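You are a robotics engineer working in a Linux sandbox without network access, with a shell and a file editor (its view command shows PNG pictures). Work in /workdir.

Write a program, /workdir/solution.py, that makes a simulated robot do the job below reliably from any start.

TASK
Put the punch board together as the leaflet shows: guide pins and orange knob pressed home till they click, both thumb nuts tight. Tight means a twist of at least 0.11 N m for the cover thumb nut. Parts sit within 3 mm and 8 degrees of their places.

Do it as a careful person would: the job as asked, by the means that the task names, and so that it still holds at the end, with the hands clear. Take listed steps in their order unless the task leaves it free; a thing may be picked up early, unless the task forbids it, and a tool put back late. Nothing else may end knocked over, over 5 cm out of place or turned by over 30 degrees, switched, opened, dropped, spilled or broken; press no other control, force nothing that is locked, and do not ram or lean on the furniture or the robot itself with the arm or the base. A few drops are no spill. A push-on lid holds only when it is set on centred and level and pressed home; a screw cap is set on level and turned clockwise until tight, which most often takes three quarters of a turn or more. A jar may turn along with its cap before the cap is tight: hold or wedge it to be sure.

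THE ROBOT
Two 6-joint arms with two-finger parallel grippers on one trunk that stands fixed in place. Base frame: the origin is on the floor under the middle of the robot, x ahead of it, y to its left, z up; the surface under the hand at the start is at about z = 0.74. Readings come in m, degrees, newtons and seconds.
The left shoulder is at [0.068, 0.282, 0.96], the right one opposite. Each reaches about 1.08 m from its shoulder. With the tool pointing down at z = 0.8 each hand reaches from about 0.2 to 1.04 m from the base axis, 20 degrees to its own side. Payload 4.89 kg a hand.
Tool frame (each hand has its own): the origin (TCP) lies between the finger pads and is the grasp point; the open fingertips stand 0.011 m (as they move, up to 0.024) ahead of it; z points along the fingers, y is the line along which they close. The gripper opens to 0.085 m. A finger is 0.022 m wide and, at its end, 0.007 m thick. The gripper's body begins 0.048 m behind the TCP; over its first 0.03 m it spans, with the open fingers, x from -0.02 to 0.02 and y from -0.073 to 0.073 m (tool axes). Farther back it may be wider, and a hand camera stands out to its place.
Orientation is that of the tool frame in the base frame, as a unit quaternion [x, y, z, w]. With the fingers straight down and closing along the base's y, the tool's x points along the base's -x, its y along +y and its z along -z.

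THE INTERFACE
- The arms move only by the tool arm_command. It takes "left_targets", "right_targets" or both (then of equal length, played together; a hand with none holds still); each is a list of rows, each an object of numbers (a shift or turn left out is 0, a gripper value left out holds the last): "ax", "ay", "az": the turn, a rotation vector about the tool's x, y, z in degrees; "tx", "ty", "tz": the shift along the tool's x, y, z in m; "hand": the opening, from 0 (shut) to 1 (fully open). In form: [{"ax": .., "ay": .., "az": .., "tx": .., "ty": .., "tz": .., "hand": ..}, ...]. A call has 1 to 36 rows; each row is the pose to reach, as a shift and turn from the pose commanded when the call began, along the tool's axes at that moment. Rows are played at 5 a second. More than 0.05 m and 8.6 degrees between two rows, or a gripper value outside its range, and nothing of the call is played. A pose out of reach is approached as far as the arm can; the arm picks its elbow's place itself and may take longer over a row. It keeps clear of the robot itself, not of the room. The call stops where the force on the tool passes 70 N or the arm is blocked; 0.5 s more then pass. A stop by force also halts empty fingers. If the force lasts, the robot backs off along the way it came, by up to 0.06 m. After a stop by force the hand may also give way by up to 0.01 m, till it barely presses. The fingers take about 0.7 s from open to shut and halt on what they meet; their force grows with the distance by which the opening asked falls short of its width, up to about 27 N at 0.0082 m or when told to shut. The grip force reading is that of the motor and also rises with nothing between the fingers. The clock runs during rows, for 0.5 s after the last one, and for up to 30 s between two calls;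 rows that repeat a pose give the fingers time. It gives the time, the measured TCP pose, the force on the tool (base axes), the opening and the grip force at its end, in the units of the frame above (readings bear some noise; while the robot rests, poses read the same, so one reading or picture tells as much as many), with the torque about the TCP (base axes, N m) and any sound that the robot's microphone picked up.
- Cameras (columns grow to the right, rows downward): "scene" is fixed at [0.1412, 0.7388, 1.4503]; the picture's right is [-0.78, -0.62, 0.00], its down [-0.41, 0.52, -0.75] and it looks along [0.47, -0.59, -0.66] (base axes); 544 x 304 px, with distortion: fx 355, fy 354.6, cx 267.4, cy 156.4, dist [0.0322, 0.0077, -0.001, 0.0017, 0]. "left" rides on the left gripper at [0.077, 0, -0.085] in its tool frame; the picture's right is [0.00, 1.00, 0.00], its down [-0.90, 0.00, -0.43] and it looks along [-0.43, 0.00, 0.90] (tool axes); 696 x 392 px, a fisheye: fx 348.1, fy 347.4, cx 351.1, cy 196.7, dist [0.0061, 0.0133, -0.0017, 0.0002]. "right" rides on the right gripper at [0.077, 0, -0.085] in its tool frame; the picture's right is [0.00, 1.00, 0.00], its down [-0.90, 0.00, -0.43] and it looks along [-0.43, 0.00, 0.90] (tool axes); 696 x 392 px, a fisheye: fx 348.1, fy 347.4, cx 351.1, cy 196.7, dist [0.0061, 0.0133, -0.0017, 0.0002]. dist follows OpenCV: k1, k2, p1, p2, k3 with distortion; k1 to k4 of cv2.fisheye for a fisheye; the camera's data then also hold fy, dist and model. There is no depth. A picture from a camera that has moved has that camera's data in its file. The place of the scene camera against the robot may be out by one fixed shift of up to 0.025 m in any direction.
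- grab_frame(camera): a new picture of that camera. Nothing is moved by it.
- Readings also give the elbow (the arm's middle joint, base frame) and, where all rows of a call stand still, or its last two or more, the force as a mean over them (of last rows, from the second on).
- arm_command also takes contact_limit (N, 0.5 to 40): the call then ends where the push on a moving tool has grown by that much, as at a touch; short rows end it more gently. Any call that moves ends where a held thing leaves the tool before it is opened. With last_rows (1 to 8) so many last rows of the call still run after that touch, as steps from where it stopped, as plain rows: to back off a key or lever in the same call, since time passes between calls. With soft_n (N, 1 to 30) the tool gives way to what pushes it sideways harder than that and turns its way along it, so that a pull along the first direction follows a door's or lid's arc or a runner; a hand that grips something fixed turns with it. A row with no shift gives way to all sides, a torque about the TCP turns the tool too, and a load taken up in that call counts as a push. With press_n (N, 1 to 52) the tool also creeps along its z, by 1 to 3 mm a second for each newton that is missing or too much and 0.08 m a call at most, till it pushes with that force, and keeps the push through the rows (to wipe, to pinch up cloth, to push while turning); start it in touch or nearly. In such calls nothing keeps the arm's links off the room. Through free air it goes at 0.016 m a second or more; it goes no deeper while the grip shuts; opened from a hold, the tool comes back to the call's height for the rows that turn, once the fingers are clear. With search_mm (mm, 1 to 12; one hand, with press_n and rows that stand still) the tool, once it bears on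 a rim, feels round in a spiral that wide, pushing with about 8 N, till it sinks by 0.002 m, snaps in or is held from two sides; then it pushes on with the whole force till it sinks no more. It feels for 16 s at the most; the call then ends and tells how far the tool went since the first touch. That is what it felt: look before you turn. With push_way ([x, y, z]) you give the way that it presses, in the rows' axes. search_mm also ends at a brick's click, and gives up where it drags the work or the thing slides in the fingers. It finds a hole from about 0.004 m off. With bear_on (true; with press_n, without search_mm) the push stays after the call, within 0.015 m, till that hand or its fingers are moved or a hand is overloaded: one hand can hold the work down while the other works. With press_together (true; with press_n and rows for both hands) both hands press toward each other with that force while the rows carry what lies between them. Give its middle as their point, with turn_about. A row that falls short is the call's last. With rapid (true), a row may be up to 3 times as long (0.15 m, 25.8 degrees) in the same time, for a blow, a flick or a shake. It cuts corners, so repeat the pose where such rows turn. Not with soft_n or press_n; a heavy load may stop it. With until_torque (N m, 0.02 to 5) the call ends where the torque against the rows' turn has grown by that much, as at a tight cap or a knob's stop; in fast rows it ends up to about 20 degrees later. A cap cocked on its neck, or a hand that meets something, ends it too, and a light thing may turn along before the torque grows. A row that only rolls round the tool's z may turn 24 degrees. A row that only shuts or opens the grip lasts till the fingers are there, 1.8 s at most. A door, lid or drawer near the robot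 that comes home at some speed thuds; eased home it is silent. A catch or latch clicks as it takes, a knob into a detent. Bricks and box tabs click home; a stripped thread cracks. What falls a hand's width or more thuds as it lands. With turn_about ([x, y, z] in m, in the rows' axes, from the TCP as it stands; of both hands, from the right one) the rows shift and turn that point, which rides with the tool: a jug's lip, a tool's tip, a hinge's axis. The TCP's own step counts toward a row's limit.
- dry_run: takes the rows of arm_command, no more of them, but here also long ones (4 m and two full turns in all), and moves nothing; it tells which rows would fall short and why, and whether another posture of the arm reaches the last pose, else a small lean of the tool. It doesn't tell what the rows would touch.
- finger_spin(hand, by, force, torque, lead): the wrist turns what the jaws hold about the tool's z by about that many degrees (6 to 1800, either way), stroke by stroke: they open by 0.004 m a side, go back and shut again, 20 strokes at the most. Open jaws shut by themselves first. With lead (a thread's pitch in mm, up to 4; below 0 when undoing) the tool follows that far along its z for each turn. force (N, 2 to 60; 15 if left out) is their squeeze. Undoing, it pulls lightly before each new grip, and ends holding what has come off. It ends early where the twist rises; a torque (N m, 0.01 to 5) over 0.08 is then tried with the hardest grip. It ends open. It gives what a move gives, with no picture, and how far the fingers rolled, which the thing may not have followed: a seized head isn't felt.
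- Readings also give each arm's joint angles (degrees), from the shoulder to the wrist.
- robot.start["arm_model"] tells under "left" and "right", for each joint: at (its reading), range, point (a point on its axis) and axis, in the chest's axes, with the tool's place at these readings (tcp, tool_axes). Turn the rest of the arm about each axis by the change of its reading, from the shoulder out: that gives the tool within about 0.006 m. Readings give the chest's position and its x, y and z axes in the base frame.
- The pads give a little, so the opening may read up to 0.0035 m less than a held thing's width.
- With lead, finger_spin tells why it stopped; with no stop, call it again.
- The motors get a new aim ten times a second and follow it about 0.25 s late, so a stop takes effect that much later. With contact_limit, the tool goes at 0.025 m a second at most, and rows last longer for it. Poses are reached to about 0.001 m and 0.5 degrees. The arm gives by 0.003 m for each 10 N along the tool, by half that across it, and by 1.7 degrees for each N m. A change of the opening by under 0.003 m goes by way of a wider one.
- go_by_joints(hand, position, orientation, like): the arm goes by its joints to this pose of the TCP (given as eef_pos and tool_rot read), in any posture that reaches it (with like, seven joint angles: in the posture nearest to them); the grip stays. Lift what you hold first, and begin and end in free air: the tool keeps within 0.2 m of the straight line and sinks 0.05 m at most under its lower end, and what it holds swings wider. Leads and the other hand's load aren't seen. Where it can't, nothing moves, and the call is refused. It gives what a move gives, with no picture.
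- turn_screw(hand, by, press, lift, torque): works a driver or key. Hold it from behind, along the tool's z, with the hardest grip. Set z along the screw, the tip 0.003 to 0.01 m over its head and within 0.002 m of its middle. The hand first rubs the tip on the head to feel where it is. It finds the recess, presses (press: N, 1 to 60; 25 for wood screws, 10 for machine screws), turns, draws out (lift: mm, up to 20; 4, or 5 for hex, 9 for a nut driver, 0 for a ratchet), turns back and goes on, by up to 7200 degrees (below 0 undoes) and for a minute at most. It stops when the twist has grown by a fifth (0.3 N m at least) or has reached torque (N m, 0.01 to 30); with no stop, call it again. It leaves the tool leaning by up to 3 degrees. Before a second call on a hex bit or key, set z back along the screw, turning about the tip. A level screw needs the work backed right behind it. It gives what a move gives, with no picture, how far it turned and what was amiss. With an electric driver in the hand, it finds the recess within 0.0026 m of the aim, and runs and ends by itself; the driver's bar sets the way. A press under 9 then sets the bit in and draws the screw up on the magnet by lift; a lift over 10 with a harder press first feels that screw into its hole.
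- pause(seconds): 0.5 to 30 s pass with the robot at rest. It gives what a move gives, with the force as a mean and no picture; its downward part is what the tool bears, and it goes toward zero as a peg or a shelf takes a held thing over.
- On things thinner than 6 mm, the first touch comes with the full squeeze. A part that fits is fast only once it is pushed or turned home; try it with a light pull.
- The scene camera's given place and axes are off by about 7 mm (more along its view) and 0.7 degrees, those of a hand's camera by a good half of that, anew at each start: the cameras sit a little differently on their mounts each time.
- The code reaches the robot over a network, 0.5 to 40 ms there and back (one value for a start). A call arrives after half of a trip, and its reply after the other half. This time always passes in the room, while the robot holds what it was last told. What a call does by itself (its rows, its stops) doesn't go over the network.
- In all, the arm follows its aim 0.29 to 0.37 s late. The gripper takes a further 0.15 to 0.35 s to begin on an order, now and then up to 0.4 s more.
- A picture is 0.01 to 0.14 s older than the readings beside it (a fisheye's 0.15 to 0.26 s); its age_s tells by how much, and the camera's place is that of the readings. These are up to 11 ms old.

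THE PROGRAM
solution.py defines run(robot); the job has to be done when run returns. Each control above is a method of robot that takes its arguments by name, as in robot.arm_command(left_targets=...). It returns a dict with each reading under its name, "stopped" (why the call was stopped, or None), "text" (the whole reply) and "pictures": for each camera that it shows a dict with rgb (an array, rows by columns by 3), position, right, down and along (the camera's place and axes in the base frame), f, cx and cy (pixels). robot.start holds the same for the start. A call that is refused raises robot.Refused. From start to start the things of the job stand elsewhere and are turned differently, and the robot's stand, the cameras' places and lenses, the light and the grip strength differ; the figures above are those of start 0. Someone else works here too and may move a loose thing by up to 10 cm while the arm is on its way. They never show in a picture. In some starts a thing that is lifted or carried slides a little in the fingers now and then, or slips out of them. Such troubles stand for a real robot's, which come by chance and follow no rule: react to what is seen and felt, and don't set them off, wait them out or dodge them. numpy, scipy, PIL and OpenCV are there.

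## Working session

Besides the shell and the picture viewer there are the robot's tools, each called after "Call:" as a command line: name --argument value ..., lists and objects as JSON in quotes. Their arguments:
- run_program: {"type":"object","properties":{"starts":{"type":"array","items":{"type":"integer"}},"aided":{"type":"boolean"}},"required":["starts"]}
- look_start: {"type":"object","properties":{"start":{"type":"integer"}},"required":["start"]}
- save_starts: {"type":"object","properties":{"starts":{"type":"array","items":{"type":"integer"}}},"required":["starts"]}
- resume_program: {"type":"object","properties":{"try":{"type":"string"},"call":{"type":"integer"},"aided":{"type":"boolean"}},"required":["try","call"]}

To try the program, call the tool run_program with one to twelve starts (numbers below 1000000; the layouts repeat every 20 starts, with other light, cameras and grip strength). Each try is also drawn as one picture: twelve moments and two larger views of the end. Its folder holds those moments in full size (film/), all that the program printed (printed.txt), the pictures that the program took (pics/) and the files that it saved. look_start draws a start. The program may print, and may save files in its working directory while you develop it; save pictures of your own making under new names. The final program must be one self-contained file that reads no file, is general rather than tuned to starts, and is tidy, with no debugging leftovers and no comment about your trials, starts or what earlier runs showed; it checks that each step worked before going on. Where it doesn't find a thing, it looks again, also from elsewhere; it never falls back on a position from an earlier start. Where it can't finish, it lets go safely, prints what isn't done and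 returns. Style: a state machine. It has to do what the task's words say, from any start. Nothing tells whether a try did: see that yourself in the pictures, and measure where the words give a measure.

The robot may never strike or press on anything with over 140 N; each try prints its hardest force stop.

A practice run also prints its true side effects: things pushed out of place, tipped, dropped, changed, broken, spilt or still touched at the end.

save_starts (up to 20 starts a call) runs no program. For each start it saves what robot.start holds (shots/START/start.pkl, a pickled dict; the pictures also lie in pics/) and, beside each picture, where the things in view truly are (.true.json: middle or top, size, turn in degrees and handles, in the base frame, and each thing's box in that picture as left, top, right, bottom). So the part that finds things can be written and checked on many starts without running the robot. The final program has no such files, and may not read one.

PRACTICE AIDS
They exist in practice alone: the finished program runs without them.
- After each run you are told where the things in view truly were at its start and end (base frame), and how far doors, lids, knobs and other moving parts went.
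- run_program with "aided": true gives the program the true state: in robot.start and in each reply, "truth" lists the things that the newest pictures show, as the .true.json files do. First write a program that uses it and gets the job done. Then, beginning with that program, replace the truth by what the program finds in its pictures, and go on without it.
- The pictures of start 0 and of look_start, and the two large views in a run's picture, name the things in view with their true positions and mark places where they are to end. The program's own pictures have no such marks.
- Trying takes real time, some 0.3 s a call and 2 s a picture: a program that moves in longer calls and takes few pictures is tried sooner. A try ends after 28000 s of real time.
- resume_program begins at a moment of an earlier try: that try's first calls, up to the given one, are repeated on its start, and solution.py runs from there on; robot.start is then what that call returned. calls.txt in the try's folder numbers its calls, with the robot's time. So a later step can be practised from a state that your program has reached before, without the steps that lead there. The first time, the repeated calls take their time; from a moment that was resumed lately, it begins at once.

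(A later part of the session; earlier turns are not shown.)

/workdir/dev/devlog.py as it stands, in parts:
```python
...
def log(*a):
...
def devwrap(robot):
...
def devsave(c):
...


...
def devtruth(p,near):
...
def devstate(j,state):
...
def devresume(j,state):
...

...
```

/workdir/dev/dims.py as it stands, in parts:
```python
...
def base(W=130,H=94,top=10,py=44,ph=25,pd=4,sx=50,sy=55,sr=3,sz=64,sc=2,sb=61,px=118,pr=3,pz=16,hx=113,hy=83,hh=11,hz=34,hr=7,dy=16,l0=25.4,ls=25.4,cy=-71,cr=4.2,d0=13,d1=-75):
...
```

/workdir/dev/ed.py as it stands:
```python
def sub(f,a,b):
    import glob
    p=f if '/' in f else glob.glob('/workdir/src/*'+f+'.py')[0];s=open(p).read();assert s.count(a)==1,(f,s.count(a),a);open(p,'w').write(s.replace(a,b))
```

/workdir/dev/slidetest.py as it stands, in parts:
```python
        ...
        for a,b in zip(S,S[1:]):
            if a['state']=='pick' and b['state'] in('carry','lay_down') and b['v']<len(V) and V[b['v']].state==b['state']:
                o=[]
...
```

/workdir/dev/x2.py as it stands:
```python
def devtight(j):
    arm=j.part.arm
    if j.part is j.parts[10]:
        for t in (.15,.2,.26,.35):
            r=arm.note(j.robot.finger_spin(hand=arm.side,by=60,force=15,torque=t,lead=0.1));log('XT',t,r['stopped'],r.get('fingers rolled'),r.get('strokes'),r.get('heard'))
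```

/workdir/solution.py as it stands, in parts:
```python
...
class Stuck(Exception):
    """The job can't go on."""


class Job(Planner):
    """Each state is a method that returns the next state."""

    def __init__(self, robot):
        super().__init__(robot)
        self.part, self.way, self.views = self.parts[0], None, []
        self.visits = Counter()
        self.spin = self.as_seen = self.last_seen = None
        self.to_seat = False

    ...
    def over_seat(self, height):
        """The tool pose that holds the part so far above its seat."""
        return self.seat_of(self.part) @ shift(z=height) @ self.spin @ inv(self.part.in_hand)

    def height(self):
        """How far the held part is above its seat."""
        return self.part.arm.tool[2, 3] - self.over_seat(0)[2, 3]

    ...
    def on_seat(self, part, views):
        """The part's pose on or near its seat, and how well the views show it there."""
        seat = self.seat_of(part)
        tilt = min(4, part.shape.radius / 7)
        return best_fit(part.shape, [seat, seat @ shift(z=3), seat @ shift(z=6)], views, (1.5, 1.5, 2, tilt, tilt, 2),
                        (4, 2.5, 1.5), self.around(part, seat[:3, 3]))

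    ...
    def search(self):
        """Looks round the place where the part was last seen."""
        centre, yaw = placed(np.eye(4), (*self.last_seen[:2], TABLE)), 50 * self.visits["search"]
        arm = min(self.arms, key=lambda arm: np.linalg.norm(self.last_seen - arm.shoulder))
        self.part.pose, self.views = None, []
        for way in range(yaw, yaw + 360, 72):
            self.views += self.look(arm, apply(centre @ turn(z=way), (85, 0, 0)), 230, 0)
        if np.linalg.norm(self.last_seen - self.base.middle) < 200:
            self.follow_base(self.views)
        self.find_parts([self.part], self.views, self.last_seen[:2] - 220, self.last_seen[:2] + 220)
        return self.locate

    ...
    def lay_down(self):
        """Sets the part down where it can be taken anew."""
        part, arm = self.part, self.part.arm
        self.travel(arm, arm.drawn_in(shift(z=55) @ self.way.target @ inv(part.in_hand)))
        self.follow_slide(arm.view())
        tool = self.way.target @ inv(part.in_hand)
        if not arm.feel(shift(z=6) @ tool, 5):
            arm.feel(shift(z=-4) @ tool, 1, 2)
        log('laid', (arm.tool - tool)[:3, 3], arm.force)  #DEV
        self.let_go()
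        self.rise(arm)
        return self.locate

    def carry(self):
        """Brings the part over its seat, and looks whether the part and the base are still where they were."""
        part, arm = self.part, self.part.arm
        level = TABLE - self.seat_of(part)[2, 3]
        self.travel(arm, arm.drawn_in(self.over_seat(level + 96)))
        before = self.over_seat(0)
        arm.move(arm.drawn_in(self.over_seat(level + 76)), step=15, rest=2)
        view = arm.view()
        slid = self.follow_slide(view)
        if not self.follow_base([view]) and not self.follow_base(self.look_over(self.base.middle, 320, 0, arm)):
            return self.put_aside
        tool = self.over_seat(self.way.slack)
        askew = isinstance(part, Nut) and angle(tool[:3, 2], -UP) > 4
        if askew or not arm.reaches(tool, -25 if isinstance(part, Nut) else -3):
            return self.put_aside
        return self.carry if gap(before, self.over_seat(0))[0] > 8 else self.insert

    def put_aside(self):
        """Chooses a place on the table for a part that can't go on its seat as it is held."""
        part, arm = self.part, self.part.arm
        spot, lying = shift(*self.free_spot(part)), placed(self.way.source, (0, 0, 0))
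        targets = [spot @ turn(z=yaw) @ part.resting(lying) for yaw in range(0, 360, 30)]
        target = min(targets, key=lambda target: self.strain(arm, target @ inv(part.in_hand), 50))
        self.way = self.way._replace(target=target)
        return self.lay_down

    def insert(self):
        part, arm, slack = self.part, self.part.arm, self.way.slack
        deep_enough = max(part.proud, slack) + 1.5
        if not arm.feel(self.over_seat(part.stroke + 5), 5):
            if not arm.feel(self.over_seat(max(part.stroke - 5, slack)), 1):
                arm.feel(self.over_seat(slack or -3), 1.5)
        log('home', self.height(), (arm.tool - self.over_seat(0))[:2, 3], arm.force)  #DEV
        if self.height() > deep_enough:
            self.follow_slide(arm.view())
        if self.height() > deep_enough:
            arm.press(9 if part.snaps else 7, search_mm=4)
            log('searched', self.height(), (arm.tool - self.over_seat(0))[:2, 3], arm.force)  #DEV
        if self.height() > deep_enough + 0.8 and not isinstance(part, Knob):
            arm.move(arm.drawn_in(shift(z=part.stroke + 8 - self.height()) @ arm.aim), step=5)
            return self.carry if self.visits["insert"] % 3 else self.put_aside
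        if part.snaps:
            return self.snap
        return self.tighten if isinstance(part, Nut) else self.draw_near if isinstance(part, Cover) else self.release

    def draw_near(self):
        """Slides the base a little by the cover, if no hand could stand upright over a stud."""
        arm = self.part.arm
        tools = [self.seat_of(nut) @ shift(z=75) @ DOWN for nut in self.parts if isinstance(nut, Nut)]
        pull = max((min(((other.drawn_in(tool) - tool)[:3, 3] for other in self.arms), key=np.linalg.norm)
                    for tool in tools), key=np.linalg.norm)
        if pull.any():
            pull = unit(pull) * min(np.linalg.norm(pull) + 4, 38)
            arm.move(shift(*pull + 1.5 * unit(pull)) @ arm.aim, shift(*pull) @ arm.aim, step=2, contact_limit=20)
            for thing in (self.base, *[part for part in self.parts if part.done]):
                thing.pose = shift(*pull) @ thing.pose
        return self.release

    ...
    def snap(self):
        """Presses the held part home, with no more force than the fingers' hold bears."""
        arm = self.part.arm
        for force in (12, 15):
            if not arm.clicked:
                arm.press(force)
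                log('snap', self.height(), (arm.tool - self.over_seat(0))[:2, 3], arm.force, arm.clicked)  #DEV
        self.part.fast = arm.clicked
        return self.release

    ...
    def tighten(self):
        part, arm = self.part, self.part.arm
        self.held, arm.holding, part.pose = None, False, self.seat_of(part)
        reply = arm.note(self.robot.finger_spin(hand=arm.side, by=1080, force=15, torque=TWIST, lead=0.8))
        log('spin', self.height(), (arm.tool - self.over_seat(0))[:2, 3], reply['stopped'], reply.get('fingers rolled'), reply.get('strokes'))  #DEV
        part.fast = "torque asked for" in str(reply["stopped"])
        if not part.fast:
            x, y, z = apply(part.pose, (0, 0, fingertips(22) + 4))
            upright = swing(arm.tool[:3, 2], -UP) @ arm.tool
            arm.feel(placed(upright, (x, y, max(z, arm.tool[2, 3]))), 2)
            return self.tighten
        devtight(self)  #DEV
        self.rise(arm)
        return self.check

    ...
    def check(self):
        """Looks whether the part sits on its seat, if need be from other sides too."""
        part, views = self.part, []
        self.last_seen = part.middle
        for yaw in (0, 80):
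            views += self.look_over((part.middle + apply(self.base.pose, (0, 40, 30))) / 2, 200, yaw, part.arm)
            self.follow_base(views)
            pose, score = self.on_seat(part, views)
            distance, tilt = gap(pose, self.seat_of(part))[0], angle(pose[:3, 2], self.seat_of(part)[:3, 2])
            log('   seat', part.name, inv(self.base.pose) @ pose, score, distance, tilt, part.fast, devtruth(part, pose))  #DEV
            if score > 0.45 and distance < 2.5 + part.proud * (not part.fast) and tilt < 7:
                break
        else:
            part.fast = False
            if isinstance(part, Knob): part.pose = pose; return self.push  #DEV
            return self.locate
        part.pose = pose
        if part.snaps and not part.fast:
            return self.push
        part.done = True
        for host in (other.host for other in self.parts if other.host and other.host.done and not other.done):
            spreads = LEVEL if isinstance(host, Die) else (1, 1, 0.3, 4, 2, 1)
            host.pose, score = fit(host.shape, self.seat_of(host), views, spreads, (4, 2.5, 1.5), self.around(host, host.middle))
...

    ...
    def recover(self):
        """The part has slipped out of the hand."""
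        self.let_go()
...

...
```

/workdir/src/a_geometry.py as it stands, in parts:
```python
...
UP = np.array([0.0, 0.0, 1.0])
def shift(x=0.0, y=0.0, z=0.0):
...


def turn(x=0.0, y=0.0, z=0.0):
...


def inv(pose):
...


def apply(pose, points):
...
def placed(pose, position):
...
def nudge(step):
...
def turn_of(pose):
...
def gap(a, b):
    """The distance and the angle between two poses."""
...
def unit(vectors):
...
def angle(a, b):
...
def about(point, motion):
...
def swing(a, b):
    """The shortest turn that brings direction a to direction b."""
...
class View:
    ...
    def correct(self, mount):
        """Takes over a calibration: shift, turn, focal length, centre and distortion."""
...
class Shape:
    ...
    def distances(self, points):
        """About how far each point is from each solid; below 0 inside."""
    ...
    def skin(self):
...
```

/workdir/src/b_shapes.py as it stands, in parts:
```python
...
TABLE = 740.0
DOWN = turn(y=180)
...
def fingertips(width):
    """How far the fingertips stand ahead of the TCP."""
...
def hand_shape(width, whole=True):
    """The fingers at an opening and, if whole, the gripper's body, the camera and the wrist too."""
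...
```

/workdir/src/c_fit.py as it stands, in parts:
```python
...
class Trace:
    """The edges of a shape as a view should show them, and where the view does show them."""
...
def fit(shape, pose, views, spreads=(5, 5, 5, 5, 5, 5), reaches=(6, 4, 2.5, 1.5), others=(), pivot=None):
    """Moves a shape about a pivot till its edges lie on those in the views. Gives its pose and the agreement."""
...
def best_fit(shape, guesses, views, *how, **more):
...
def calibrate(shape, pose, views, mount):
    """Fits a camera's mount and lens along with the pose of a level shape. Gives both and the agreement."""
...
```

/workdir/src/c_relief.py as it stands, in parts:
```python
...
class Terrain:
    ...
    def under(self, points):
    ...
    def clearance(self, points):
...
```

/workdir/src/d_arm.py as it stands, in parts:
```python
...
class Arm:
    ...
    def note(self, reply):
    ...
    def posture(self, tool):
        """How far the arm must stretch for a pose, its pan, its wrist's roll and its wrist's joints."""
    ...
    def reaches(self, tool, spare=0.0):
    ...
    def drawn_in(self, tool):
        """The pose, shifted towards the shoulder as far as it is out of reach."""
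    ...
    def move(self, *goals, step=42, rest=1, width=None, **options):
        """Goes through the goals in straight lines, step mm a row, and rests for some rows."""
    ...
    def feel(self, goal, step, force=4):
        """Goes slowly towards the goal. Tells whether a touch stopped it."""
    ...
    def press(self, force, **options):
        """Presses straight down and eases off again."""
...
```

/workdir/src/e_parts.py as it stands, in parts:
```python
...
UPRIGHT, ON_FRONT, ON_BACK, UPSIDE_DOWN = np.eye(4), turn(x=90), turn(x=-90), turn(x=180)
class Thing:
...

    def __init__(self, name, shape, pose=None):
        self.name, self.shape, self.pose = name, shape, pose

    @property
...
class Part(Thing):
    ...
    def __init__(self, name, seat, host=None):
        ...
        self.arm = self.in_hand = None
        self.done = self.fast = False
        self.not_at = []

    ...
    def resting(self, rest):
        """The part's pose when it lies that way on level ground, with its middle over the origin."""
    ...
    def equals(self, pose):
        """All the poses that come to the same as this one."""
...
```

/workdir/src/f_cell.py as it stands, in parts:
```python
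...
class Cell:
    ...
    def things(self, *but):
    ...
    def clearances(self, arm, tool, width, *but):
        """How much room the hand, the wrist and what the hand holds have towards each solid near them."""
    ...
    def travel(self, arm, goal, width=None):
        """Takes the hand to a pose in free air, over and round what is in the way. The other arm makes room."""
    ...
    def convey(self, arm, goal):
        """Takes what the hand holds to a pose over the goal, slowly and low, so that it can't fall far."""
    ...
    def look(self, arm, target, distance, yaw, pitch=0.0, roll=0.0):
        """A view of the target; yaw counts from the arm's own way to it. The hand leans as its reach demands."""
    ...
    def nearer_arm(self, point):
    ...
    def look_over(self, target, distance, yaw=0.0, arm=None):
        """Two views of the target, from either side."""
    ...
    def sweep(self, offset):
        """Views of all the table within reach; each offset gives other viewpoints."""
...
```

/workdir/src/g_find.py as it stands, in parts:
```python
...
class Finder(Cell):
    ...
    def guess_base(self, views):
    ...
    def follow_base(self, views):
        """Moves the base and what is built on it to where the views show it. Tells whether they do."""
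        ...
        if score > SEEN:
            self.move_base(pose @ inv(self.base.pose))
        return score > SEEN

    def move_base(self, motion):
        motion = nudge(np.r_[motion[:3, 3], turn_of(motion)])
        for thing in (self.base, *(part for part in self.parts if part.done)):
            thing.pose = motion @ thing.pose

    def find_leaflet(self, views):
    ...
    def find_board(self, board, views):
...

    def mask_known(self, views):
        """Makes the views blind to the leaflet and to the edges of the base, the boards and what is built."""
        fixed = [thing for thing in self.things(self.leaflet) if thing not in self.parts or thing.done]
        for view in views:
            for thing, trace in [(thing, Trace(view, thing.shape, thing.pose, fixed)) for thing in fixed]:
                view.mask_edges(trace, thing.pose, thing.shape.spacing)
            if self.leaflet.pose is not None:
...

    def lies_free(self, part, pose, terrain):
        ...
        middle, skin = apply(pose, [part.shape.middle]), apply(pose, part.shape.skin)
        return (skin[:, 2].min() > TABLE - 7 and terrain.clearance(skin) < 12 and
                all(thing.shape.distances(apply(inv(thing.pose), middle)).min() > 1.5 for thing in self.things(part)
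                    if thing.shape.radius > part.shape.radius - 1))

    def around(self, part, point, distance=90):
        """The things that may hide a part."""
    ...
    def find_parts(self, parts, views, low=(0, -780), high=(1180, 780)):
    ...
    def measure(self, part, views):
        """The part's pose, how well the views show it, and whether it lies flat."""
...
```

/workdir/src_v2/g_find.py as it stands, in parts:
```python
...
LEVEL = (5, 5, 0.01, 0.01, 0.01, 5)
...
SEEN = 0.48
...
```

```bash
cd /workdir && cat > tmp/e.py <<'E'
exec(open('dev/ed.py').read())
sub('find','''            self.move_base(pose @ inv(self.base.pose))
        return score > SEEN

    def move_base(self, motion):
        motion = nudge(np.r_[motion[:3, 3], turn_of(motion)])
        for thing in (self.base, *(part for part in self.parts if part.done)):
            thing.pose = motion @ thing.pose
''','''            self.move_base(pose)
        return score > SEEN

    def move_base(self, pose):
        for part in self.parts:
            if part.done:
                part.pose = pose @ inv(self.base.pose) @ part.pose
        self.base.pose = pose
''')
sub('find','''    def mask_known(self, views):
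        """Makes the views blind to the leaflet and to the edges of the base, the boards and what is built."""
        fixed = [thing for thing in self.things(self.leaflet) if thing not in self.parts or thing.done]
        for view in views:
            for thing, trace in [(thing, Trace(view, thing.shape, thing.pose, fixed)) for thing in fixed]:
''','''    def mask_known(self, views, *but):
        """Makes the views blind to the leaflet and to the edges of the other known things."""
        known = self.things(self.leaflet, *but)
        for view in views:
            for thing, trace in [(thing, Trace(view, thing.shape, thing.pose, known)) for thing in known]:
''')
sub('find','''        return (skin[:, 2].min() > TABLE - 7 and terrain.clearance(skin) < 12 and
                all(thing.shape.distances(apply(inv(thing.pose), middle)).min() > 1.5 for thing in self.things(part)
                    if thing.shape.radius > part.shape.radius - 1))
''','''        larger = [thing for thing in self.things(part) if thing.shape.radius >= part.shape.radius or not thing.done]
        return (skin[:, 2].min() > TABLE - 7 and terrain.clearance(skin) < 12 and
                all(thing.shape.distances(apply(inv(thing.pose), middle)).min() > 1.5 for thing in larger))
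''')
sub('parts','''        self.name, self.shape, self.pose = name, shape, pose
''','''        self.name, self.shape, self.pose = name, shape, None
        self.done = False
''')
sub('parts','''    def __init__(self, name, shape, pose=None):''','''    def __init__(self, name, shape):''')
sub('parts','''        self.done = self.fast = False
''','''        self.fast = False
''')
E
python3 tmp/e.py
cat > src/h_plan.py <<'E'
# ---------------------------------------------------------------- planning a grasp

Plan = namedtuple("Plan", "cost arm source hold target slack width opening", defaults=(np.inf,) + (None,) * 7)
LEANS = (0, 4, -4, 9, -9, 15, -15, 22, -22, 30, -30, 38, -38, 45, -45, 52, -52)
ALL_LEANS = tuple(range(-165, 181, 15))


class Planner(Finder):
    """Chooses the arm and the hold that take a part from where it lies to where it is wanted."""

    def __init__(self, robot):
        super().__init__(robot)
        self.tried = []

    def seat_of(self, part):
        return (part.host or self.base).pose @ part.seat

    @staticmethod
    def hold(grip, way, floor, lying, terrain):
        """The tool's pose on a part, as deep as the floor and the terrain under its poses allow, and its weakness."""
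        x, y, low, high, _, width = grip
        tips = shift(x, y, (low + high) / 2) @ way @ shift(z=min((high - low) / 2 + 3, 16))
        corners = [(a, side * (width / 2 + out), 0) for a in (-11, 0, 11) for side in (-1, 1) for out in (2, 13)]
        tips = shift(z=max(0, floor - apply(tips, corners)[:, 2].min())) @ tips
        for pose in lying:
            up = (pose @ tips)[2, :3] * (1, 0, 1)
            tips = tips @ shift(*up * max(0, 1.6 - terrain.clearance(apply(pose @ tips, corners))) / (up @ up + 1e-6))
        touched = apply(inv(tips), [(x, y, z) for z in np.arange(low, high, 0.25)])
        bite = 0.25 * np.sum((np.abs(touched[:, 0]) < 11) & (touched[:, 2] < 0))
        return tips @ shift(z=-fingertips(width)), 25 / bite ** 2 if bite > 2.4 else np.inf

    def strain(self, arm, tool, rise):
        """How awkward it is for the arm to come down to a pose; infinite if it can't. What was tried counts worse."""
        tilt, raised = angle(tool[:3, 2], -UP), shift(z=rise) @ tool
        if tilt > 56 or abs(tool[2, 1]) > 0.66 or not (arm.reaches(tool) and arm.reaches(raised)):
            return np.inf
        stretch, _, roll, _ = arm.posture(raised)
        tried = sum(np.all(np.less(gap(tool, other), (6, 12))) for other in self.tried)
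        return (tilt / 30) ** 2 + 4 * tool[2, 1] ** 2 + (roll / 220) ** 2 + max(0, stretch - 795) / 30 + 1.5 * tried

    def squeeze(self, arm, tool, opening, part):
        """How tight it is round the hand on its way down to a pose; infinite if it would touch something."""
        room = np.concatenate([self.clearances(arm, shift(z=z) @ tool, opening, part) for z in (0, 15)])
        return 0.5 * np.exp(-room / 2).sum() if room.min() > 0.7 else np.inf

    def easiest(self, arm, options, opening, part, bound):
        """The best of some options, each a cost, a tool pose and more, once the room round the hand is counted."""
        best = (bound,)
        for cost, tool, *more in sorted(options, key=lambda option: option[0]):
            if cost >= best[0]:
                break
            cost += self.squeeze(arm, tool, opening, part)
            if cost < best[0]:
                best = (cost, tool, *more)
        return best if len(best) > 1 else None

    def plan(self, part, targets, seated, leans, asides=(0,), plays=(14, 7)):
        """The best way to one of the targets; the hand may lean, stand aside and leave more or less play."""
        best, sources, terrain = Plan(), part.equals(part.pose), self.terrain(part, 1)
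        sides = (90,) if part.round else (90, -90)
        for aside, lean, grip, side in product(asides, leans, part.grips, sides):
            way, width = turn(z=grip[4] + side) @ turn(y=lean) @ DOWN @ shift(x=aside), grip[5]
            floor = part.floor - part.slack * (abs(lean) > 25) if seated else -np.inf
            holds = [(source, *self.hold(grip, way, floor, [source] if seated else [targets[0], source], terrain))
                     for source in sources if (source @ way)[2, 2] < -0.55]
            for arm in self.arms:
                picks = [(weakness + self.strain(arm, source @ hold, 20), source @ hold, source, hold)
                         for source, hold, weakness in holds]
                for play in plays:
                    extra = abs(lean) / 100 * seated + abs(aside) / 10 + 4 / play
                    pick = self.easiest(arm, picks, width + play, part, best.cost - extra)
                    if pick and hand_shape(round(width + 3)).distances(apply(inv(pick[3]), part.shape.skin)).min() > 0.5:
                        cost, _, source, hold = pick
                        puts = []
                        for target, slack in product(targets, {0, part.slack / 2, part.slack} if seated else {0}):
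                            tool = shift(z=slack) @ target @ hold
                            puts.append((cost + extra + slack / 6 + self.strain(arm, tool, part.stroke + 5), tool, target, slack))
                        put = self.easiest(arm, puts, width + 8, part, best.cost)
                        if put:
                            best = Plan(put[0], arm, source, hold, *put[2:], width, width + play)
        return best

    def free_spot(self, part):
        """A level place with room for the part, as handy for both arms as there is."""
        middle, radius = np.mean([board.pose[:3, 3] for board in self.boards], 0), round(part.shape.radius)
        spots = np.array([middle + (x, y, 0) for x in range(-130, 130, 10) for y in range(-420, 421, 10)])
        spots[:, 2] = self.terrain(part, radius + 12).under(spots)
        level = (spots[:, 2] < self.terrain(part, -radius).under(spots) + 1) & (spots[:, 2] < TABLE + 8)
        room = np.min([thing.shape.distances(apply(inv(thing.pose), spots + 5 * UP))[:, int(thing in self.boards):].min(1)
                       for thing in self.things(part)], 0) - radius
        far = np.max([np.linalg.norm((spots - arm.shoulder)[:, :2], axis=1) for arm in self.arms], 0)
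        away = np.linalg.norm(spots - part.middle, axis=1)
        return spots[np.argmin(1000 * ~level + 8 * np.maximum(45 - room, 0) + np.maximum(far, 800) + 0.2 * away)]

    def plan_to_seat(self, part):
        return self.plan(part, part.equals(self.seat_of(part)), True, LEANS[:1] if isinstance(part, Nut) else LEANS)

    def plan_to_table(self, part):
        """A plan to lay the part down at a handy spot: the right way up, or else as near to that as can be."""
        ways = part.rests[1:] + part.fallen + tuple(inv(rest) for rest in part.fallen if isinstance(part, Fence))
        ways = sorted((rest for rest in ways if rest[2, 2] < 0.7), key=lambda rest: -rest[2, 2])
        spot = shift(*self.free_spot(part))
        for asides, plays in (((0,), (14, 7)), ((0, 8, -8, 15, -15), (9, 4))):
            for rest in (part.rests[0], *ways):
                targets = [spot @ turn(z=yaw) @ part.resting(rest) for yaw in range(0, 360, 30)]
                if part.round and rest is not UPRIGHT:
                    targets = [target @ turn(z=90) for target in targets]
                plan = self.plan(part, targets, False, LEANS if rest[2, 2] > 0.7 else ALL_LEANS, asides, plays)
                if plan.arm:
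                    return plan
        return Plan()

    def plan_from_above(self, part, tool, opening, leans):
        """The arm, and the pose turned about the part's axis or leaning a little, that is easiest to come down to."""
        best, pivot = Plan(), apply(part.pose, (0, 0, part.shape.skin[:, 2].max()))
        tools = [about(pivot, turn(z=yaw) @ turn(y=lean)) @ tool for yaw in range(0, 360, 30) for lean in leans]
        for arm in self.arms:
            options = [(self.strain(arm, tool, 10) + 0.3 * (arm is not part.arm), tool) for tool in tools]
            found = self.easiest(arm, options, opening, part, best.cost)
            if found:
                best = Plan(found[0], arm, target=found[1])
        return best.arm, best.target


E
cat > src/i_job.py <<'E'
# ---------------------------------------------------------------- the job, as a state machine

TWIST = 0.15
PITCH = 0.8
PATIENCE = {"survey": 4, "search": 8, "locate": 24, "pick": 12, "carry": 24, "insert": 10, "push": 3,
            "tighten": 12, "loosen": 2, "check": 10, "inspect": 3}


class Stuck(Exception):
    """The job can't go on."""


class Job(Planner):
    """Each state is a method that returns the next state."""

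    def __init__(self, robot):
        super().__init__(robot)
        self.part, self.way, self.views = self.parts[0], None, []
        self.visits = Counter()
        self.spin = self.as_seen = self.last_seen = None
        self.troubles = []

    # -------- helpers

    def enter(self, state):
        """Runs a state, unless it has come up too often for this part."""
        name = state.__name__
        self.visits[name] += 1
        if self.visits[name] > PATIENCE.get(name, 30):
            raise Stuck(f"'{name}' didn't lead on")
        return state()

    def over_seat(self, height):
        """The tool pose that holds the part so far above its seat."""
        return self.seat_of(self.part) @ shift(z=height) @ self.spin @ inv(self.part.in_hand)

    def height(self):
        """How far the held part is above its seat."""
        return self.part.arm.tool[2, 3] - self.over_seat(0)[2, 3]

    def see_hold(self, view, guess):
        """Where the held part seems to be in the hand, and how well the view shows it there."""
        spreads = (0.01, 0.3, 0.01, 0.01, 0.01, 0.01) if self.part.round else (1.5, 0.3, 2, 0.5, 5, 0.5)
        pose, score = fit(self.part.shape, view.tool @ guess, [view], spreads, NEAR,
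                          self.around(self.part, view.tool[:3, 3]), view.tool @ shift(z=15))
        return inv(view.tool) @ pose, score

    def follow_slide(self, view):
        """Takes account of how the held part has slid in the fingers. One view can't tell a round part's tilt."""
        part, down = self.part, unit(-view.tool[2, :3] * (1, 0, 1))
        slides = product(np.arange(-8, 8.1, 0.5), [0]) if part.round else product((0, 3, 6, 10), (0, 12, -12))
        sights = [(*self.see_hold(view, shift(*by * down) @ about((0, 0, 15), turn(y=tilt)) @ self.as_seen), by, tilt)
                  for by, tilt in slides]
        seen, score, by, _ = max(sights, key=lambda s: s[1] + 0.07 * (abs(s[2]) < 1.2 and not s[3]))
        moved = apply(seen, part.shape.middle) - apply(self.as_seen, part.shape.middle)
        slid = score > 0.33 and (np.linalg.norm(moved) > 1.2 or gap(seen, self.as_seen)[1] > 1 + 35 / part.shape.radius)
        log('slide', slid, moved, turn_of(seen @ inv(self.as_seen)), score, 'w', part.arm.width, 'expect', apply(view.tool @ part.in_hand, part.shape.middle), devtruth(part, view.tool))  #DEV
        if slid:
            part.in_hand, self.as_seen = seen @ inv(self.as_seen) @ part.in_hand, seen
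        part.pose = view.tool @ part.in_hand

    def let_go(self):
        arm = self.part.arm
        if arm.holding:
            self.part.pose = arm.tool @ self.part.in_hand
        self.held, arm.holding = None, False
        arm.grip(max(self.way.width, arm.width) + 8)

    @staticmethod
    def rise(arm):
        """Takes the hand up and away from the work."""
        arm.move(arm.drawn_in(shift(z=16) @ arm.aim), step=5, rest=0)
        arm.move(arm.drawn_in(shift(z=65) @ arm.aim), step=20, rest=0)

    def on_seat(self, part, views):
        """The part's pose on or near its seat, and how well the views show it there."""
        seat = self.seat_of(part)
        tilt = min(4, part.shape.radius / 7)
        guesses = [seat @ shift(z=z) @ turn(x=lean) for z in {0, part.proud / 2, part.proud} for lean in (0, 4)]
        return best_fit(part.shape, guesses, views, (1.5, 1.5, 2, tilt, tilt, 2), NEAR, self.around(part, seat[:3, 3]))

    def off_seat(self, part, pose):
        """How far the part's middle is beside and above its place, and by how much the part is turned."""
        seat = self.seat_of(part)
        x, y, z = apply(pose, part.shape.middle) - apply(seat, part.shape.middle)
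        turned = angle(pose[:3, 2], seat[:3, 2]) if part.round else gap(pose, seat)[1]
        return np.hypot(x, y), z, min(turned, 180 - turned) if part.reversible else turned

    def sits(self, part, pose, height):
        beside, above, turned = self.off_seat(part, pose)
        return beside < 2.8 and above < height + 2.5 and turned < 7

    # -------- states: finding

    def survey(self):
        """Looks at the whole table."""
        self.views = self.sweep((0, 100, -70, 40)[self.visits["survey"] - 1])
        if self.base.pose is None:
            return self.tune_cameras
        return self.take_stock if self.follow_base(self.views) else self.survey

    def tune_cameras(self):
        """Calibrates both hand cameras on the base."""
        guesses = self.guess_base(self.views)
        if not guesses:
            return self.survey
        self.base.pose = guesses[0]
        self.find_leaflet(self.views)
        for arm in reversed(self.arms):
            own = [view for view in self.views if view.side == arm.side]
            for stance in ((300, 0, -12), (250, 0, 0, 22), (240, -70), (270, -130),
                           (250, 0, 20), (250, 0, 0, -22), (270, 70), (240, 130)):
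                own += self.look(arm, apply(self.base.pose, (0, 15, 10)), *stance)
            showing = [view for view in own if Trace(view, self.base.shape, self.base.pose).share > 0.5]
            pose, mount, score = calibrate(self.base.shape, self.base.pose, showing, arm.mount)
            log(arm.side, len(showing), pose, mount, score)  #DEV
            if score < 0.55:
                self.base.pose = None
                return self.survey
            self.base.pose, arm.mount = pose, mount
            for view in own:
                view.correct(mount)
            self.views = [view for view in self.views if view.side != arm.side] + own
        self.find_leaflet(self.views)
        return self.take_stock

    def take_stock(self):
        """Finds the boards and the loose parts."""
        for board in self.boards:
            self.find_board(board, self.views)
        self.find_parts([part for part in self.parts if not part.done], self.views)
        missing = any(thing.pose is None for thing in (self.part, *self.boards))
        return self.survey if missing else self.locate

    def search(self):
        """Looks round the place where the part was last seen."""
        part, centre, yaw = self.part, shift(*self.last_seen[:2], TABLE), 50 * self.visits["search"]
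        arm = self.nearer_arm(self.last_seen)
        part.pose, self.views = None, self.look(arm, centre[:3, 3], 220, 0)
        for way in range(yaw, yaw + 360, 72):
            self.views += self.look(arm, apply(centre @ turn(z=way), (85, 0, 0)), 220, 0)
        if np.linalg.norm(self.last_seen - self.base.middle) < 200:
            self.follow_base(self.views)
        self.find_parts([part], self.views, self.last_seen[:2] - 200, self.last_seen[:2] + 200)
        if part.pose is not None:
            return self.locate
        by_seat = np.linalg.norm((self.last_seen - self.seat_of(part)[:3, 3])[:2]) < 20
        return self.check if by_seat and self.visits["search"] % 2 else self.survey

    def locate(self):
        """Measures the part's pose from near by, and from more sides if it is small or doesn't lie flat."""
        part, views = self.part, []
        if part.pose is None:
            return self.survey
        self.last_seen = part.middle
        for yaw in ((0, 80), (40, -50), (-80, 15))[(self.visits["locate"] - 1) % 3]:
            views += self.mask_known(self.look_over(part.middle, 175 + 0.6 * part.shape.radius, yaw), part)
            pose, score, flat = self.measure(part, views)
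            if score < SEEN - 0.08 or flat and score > SEEN and not isinstance(part, Spring):
                break
        if score < SEEN:
            part.not_at.append(part.middle)
            return self.search
        part.pose = pose
        log('located', part.pose, part.middle, flat, devtruth(part, part.pose))  #DEV
        return self.check if self.sits(part, pose, part.proud) and self.visits["check"] < 4 else self.pick

    # -------- states: moving a part

    def pick(self):
        """Plans the grasp, makes sure that the part is still there, and brings the open fingers round it."""
        part, way = self.part, self.plan_to_seat(self.part)
        self.spin = way.arm and inv(self.seat_of(part)) @ way.target
        if way.cost > 6:
            staged = self.plan_to_table(part)
            if staged.cost + 3 + 5 * self.visits["lay_down"] < way.cost:
                way, self.spin = staged, None
        if not way.arm:
            return self.locate
        self.way, part.arm, arm, tool = way, way.arm, way.arm, way.source @ way.hold
        self.tried.append(tool)
        log('plan', self.spin is not None, way.cost, arm.side, 'hold', way.hold, 'pick', tool, 'put', way.target @ way.hold, way.opening, way.slack)  #DEV

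        up = unit(tool[2, :3] * (1, 0, 1))
        clear = apply(part.pose, part.shape.skin)[:, 2].max() + 8 - apply(tool, (0, 0, 24))[2]
        self.travel(arm, arm.drawn_in(shift(z=45) @ tool @ shift(*up * clear)), way.opening)
        arm.move(arm.drawn_in(tool @ shift(*up * clear)), step=12, rest=2)
        pose, score = fit(part.shape, part.pose, [arm.view()], (1, 1, 0.3, 1, 1, 2), NEAR, self.around(part, part.middle))
        log('hover', pose, score, gap(pose, part.pose)[0])  #DEV
        if score < 0.28 or gap(pose, part.pose)[0] > 2:
            self.rise(arm)
            return self.locate
        if arm.feel(tool, 3) and gap(tool, arm.tool)[0] > 2.5:
            self.rise(arm)
            return self.survey if self.visits["pick"] % 3 == 0 else self.locate
        if isinstance(part, Pin) and abs(part.pose[2, 2]) < 0.5:
            arm.feel(tool @ shift(*up * -3), 0.7, 2)
        log('down', inv(tool) @ arm.tool, arm.force)  #DEV
        return self.grasp

    def grasp(self):
        """Shuts the fingers, checks the width of what they hold, and lifts it."""
        part, way, arm = self.part, self.way, self.way.arm
        arm.grip(0)
        log('gripped', arm.width, arm.force)  #DEV
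        if abs(arm.width - way.width + 0.5) > min(3, 1.5 + way.width / 20):
            part.not_at += [part.middle] * int(arm.width < 2.5)
            arm.grip(way.opening)
            self.rise(arm)
            return self.locate
        x, _, z = (inv(arm.tool) @ way.source)[:3, 3]
        part.in_hand = placed(inv(way.hold), (x, inv(way.hold)[1, 3], z))
        self.held, arm.holding, arm.clicked = part, True, False
        self.as_seen = part.in_hand if part.round else self.see_hold(arm.view(), part.in_hand)[0]
        if arm.feel(arm.aim @ shift(*unit(arm.tool[2, :3] * (1, 0, 1)) * 13), 3, 12):
            self.let_go()
            self.rise(arm)
            return self.locate
        return self.lay_down if self.spin is None else self.carry

    def lay_down(self):
        """Sets the part down where it can be taken anew."""
        part, arm = self.part, self.part.arm
        self.convey(arm, shift(z=16) @ self.way.target @ inv(part.in_hand))
        self.follow_slide(arm.view())
        tool = self.way.target @ inv(part.in_hand)
        if not arm.feel(shift(z=7) @ tool, 5):
            arm.feel(shift(z=-4) @ tool, 1, 2)
        log('laid', (arm.tool - tool)[:3, 3], arm.force)  #DEV
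        self.let_go()
        self.rise(arm)
        return self.finish if self.troubles else self.locate

    def carry(self):
        """Brings the part over its seat, and looks whether the part and the base are still where they were."""
        part, arm = self.part, self.part.arm
        before = self.over_seat(0)
        self.convey(arm, self.over_seat(max(part.stroke + 12, TABLE + 40 - self.seat_of(part)[2, 3])))
        view = arm.view()
        self.follow_slide(view)
        if not self.follow_base([view]) and not self.follow_base(self.look_over(self.base.middle, 320, 0, arm)):
            return self.put_aside
        tool, nut = self.over_seat(self.way.slack), isinstance(part, Nut)
        if not arm.reaches(tool, -25 if nut else -3):
            return self.put_aside
        astray = gap(before, self.over_seat(0))[0] > 8 or self.height() > part.stroke + 90
        return self.carry if astray else self.insert

    def put_aside(self):
        """Chooses a place on the table for a part that can't go on its seat as it is held."""
        part, arm = self.part, self.part.arm
        spot, back = shift(*self.free_spot(part)), inv(part.in_hand)
        options = [(10 * rank + min(99, self.strain(arm, target @ back, 30)), target)
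                   for rank, rest in enumerate(part.rests + part.fallen) for yaw in range(0, 360, 30)
                   for target in part.equals(spot @ turn(z=yaw) @ part.resting(rest))]
        self.way = self.way._replace(target=min(options, key=lambda option: option[0])[1])
        return self.lay_down

    def insert(self):
        """Lowers the part by touch. If it catches on the way, the hand feels round for the way in."""
        part, arm, slack = self.part, self.part.arm, self.way.slack
        deep_enough = max(part.proud, part.slack / 2, slack) + 1.8
        if not arm.feel(self.over_seat(part.stroke + 6), 5):
            if not arm.feel(self.over_seat(max(part.stroke - 5, slack)), 1):
                arm.feel(self.over_seat(slack or -3), 1.5)
        log('home', self.height(), (arm.tool - self.over_seat(0))[:2, 3], arm.force)  #DEV
        if self.height() > deep_enough:
            self.follow_slide(arm.view())
        if self.height() > deep_enough:
            arm.press(9 if part.snaps else 7, search_mm=4 + 2 * (self.visits["insert"] % 3 == 2))
            if part.wobbly:
                arm.feel(self.over_seat(self.height() + 0.5), 0.5, 3)
                arm.feel(self.over_seat(min(slack or -3, self.height())), 1)
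            elif self.height() > slack:
                arm.feel(shift(z=-4) @ arm.aim, 1)
            log('searched', self.height(), (arm.tool - self.over_seat(0))[:2, 3], arm.force)  #DEV
        if self.height() > deep_enough + 0.7 and not arm.clicked and not isinstance(part, Knob):
            return self.withdraw
        if part.snaps:
            return self.snap
        return {Nut: self.tighten, Cover: self.draw_near}.get(type(part), self.release)

    def withdraw(self):
        """Lifts a part that didn't go in, to try again; every third time with a new hold."""
        part, arm = self.part, self.part.arm
        arm.move(arm.drawn_in(shift(z=part.stroke + 8 - self.height()) @ arm.aim), step=4)
        return self.carry if self.visits["withdraw"] % 3 else self.put_aside

    def draw_near(self):
        """Slides the base a little by the cover, if no hand could stand upright over a stud."""
        arm = self.part.arm
        tools = [self.seat_of(nut) @ shift(z=75) @ DOWN for nut in self.parts if isinstance(nut, Nut)]
        pull = max((min(((other.drawn_in(tool) - tool)[:3, 3] for other in self.arms), key=np.linalg.norm)
                    for tool in tools), key=np.linalg.norm)
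        if pull.any():
            pull = unit(pull) * min(np.linalg.norm(pull) + 4, 38)
            log('pull', pull)  #DEV
            arm.move(shift(*pull + 1.5 * unit(pull)) @ arm.aim, shift(*pull) @ arm.aim, step=2, contact_limit=20)
            self.move_base(shift(*pull) @ self.base.pose)
        return self.release

    def release(self):
        self.let_go()
        self.rise(self.part.arm)
        return self.check

    # -------- states: making a part fast

    def snap(self):
        """Presses the held part home, with no more force than the fingers' hold bears."""
        part, arm = self.part, self.part.arm
        for force in (12, 15):
            if not arm.clicked:
                arm.press(force)
                log('snap', self.height(), (arm.tool - self.over_seat(0))[:2, 3], arm.force, arm.clicked)  #DEV
        part.fast = arm.clicked
        return self.release if part.fast or self.visits["snap"] % 2 == 0 else self.withdraw

    def come_down(self, tool, opening, leans):
        """Brings a hand from above to just short of a pose at the part, or of one that is as good."""
        arm, tool = self.plan_from_above(self.part, tool, opening, leans)
        if not arm:
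            raise Stuck("no hand has room there")
        self.part.arm, arm.clicked = arm, False
        self.travel(arm, arm.drawn_in(shift(z=60) @ tool), opening)
        arm.feel(shift(z=6) @ tool, 5)
        return arm, tool

    def push(self):
        """Presses with a shut finger on top of a part that hasn't clicked yet."""
        part = self.part
        top = shift(*apply(part.pose, (0, 0, part.shape.skin[:, 2].max())))
        arm, tool = self.come_down(top @ DOWN @ shift(0, 3.5 * isinstance(part, Pin), -fingertips(0)), 0, (0, -8, -18))
        arm.feel(shift(z=-8) @ tool, 1, 3)
        log('touch', (arm.tool - tool)[:3, 3], arm.tool[:3, 3])  #DEV
        for force in (16, 24, 32, 40):
            if not arm.clicked:
                arm.press(force)
        part.fast = arm.clicked
        self.rise(arm)
        return self.check

    def tighten(self):
        """Spins the nut down its stud till it bears the twist."""
        part, arm = self.part, self.part.arm
        self.held, arm.holding, part.pose = None, False, self.seat_of(part)
        reply = arm.note(self.robot.finger_spin(hand=arm.side, by=1080, force=15, torque=TWIST, lead=PITCH))
        log('spin', self.height(), (arm.tool - self.over_seat(0))[:2, 3], reply['stopped'], reply.get('fingers rolled'), reply.get('strokes'))  #DEV
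        part.fast = "torque asked for" in str(reply["stopped"])
        if not part.fast and self.visits["tighten"] % 4:
            x, y, z = apply(part.pose, (0, 0, fingertips(22) + 4))
            upright = swing(arm.tool[:3, 2], -UP) @ arm.tool
            arm.feel(placed(upright, (x, y, max(z, arm.tool[2, 3]))), 2)
            return self.tighten
        self.rise(arm)
        return self.check

    def loosen(self):
        """Turns a nut back that hasn't run down its stud, so that it can start afresh."""
        middle = shift(*self.seat_of(self.part)[:2, 3], self.part.pose[2, 3] + fingertips(22) + 4)
        arm, tool = self.come_down(middle @ DOWN, 32, (0,))
        arm.feel(tool, 2)
        arm.note(self.robot.finger_spin(hand=arm.side, by=-180, force=30, lead=-PITCH))
        return self.tighten

    # -------- states: checking and ending

    def check(self):
        """Looks whether the part sits on its seat, if need be from other sides too."""
        part, views = self.part, []
        part.pose = self.seat_of(part)
        self.last_seen, clicked = part.middle, part.snaps and part.fast
        for yaw in ((0, 80), (-70, 40))[(self.visits["check"] - 1) % 2]:
            views += self.look_over((part.middle + apply(self.base.pose, (0, 40, 30))) / 2, 200, yaw, part.arm)
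            self.follow_base(views)
            pose, score = self.on_seat(part, views)
            log('   seat', part.name, inv(self.base.pose) @ pose, score, np.array(self.off_seat(part, pose)), part.fast, devtruth(part, pose))  #DEV
            if score > (0.35 if part.fast else 0.46) and self.sits(part, pose, part.proud):
                part.pose = pose
                break
        else:
            part.fast = clicked
            if not clicked:
                return self.search
        if part.proud and not clicked and not (part.fast and self.sits(part, pose, 0)):
            return self.push if part.snaps else self.loosen
        part.done, self.views = True, views
        return self.next_part

    def next_part(self):
        """Turns to the next part, and measures the part that it goes on."""
        self.visits, self.tried = Counter(inspect=self.visits["inspect"]), []
        if all(part.done for part in self.parts):
            return self.inspect
        self.part = next(part for part in self.parts if not part.done)
        host = self.part.host
        if host:
            spreads = LEVEL if isinstance(host, Die) else (1, 1, 0.3, 4, 2, 1)
            host.pose, score = best_fit(host.shape, (host.pose, self.seat_of(host)), self.views, spreads, NEAR,
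                                        self.around(host, host.middle))
            log('   host', host.name, inv(self.base.pose) @ host.pose, score, devtruth(host, host.pose))  #DEV
        return self.locate

    def recover(self):
        """The part has slipped out of the hand."""
        self.part.pose = self.part.arm.tool @ self.part.in_hand
        self.held, self.part.arm.holding, self.last_seen = None, False, self.part.middle
        self.part.fast = self.part.snaps and self.part.arm.clicked
        self.rise(self.part.arm)
        return self.check if self.off_seat(self.part, self.part.pose)[0] < 6 else self.search

    def inspect(self):
        """Looks whether all that shows of the finished board is still in its place."""
        middle = apply(self.base.pose, (0, 50, 30))
        self.views = [view for yaw in (-45, 45) for view in self.look_over(middle, 270, yaw)]
        self.follow_base(self.views)
        for part in self.parts:
            if part.host is None and not isinstance(part, Die) and not part.fast:
                pose, score = self.on_seat(part, self.views)
                part.done = score > 0.3 and self.off_seat(part, pose)[0] < 4
                log('   final', part.name, score, np.array(self.off_seat(part, pose)))  #DEV
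        return self.finish if all(part.done for part in self.parts) else self.next_part

    def give_up(self):
        """Sets down what the hand still holds; if that goes wrong too, opens the hand where it is."""
        if self.held and len(self.troubles) == 1:
            return self.put_aside
        if self.held:
            self.let_go()
        return self.finish if len(self.troubles) < 3 else None

    def finish(self):
        """Takes the hands clear."""
        for arm in self.arms:
            self.travel(arm, arm.home, 85)


def run(robot):
    robot = devwrap(robot)  #DEV
    job = Job(robot)
    state = job.survey
    state = devresume(job, state)  #DEV
    while state:
        devstate(job, state)  #DEV
        try:
            state = job.enter(state)
        except Dropped:
            print(f"The {job.part.name} slipped out of the hand.")
            state = job.recover
        except (Stuck, robot.Refused) as trouble:
            job.troubles.append(f"{job.part.name}: {trouble}")
            state = job.give_up
        except Exception: devsave(job); raise  #DEV
    devsave(job)  #DEV
    missing = [part.name for part in job.parts if not part.done]
    print(f"Not done: {', '.join(missing)} ({job.troubles[0]})." if missing else "The punch board is put together.")
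E
```

```text
(no output)
```

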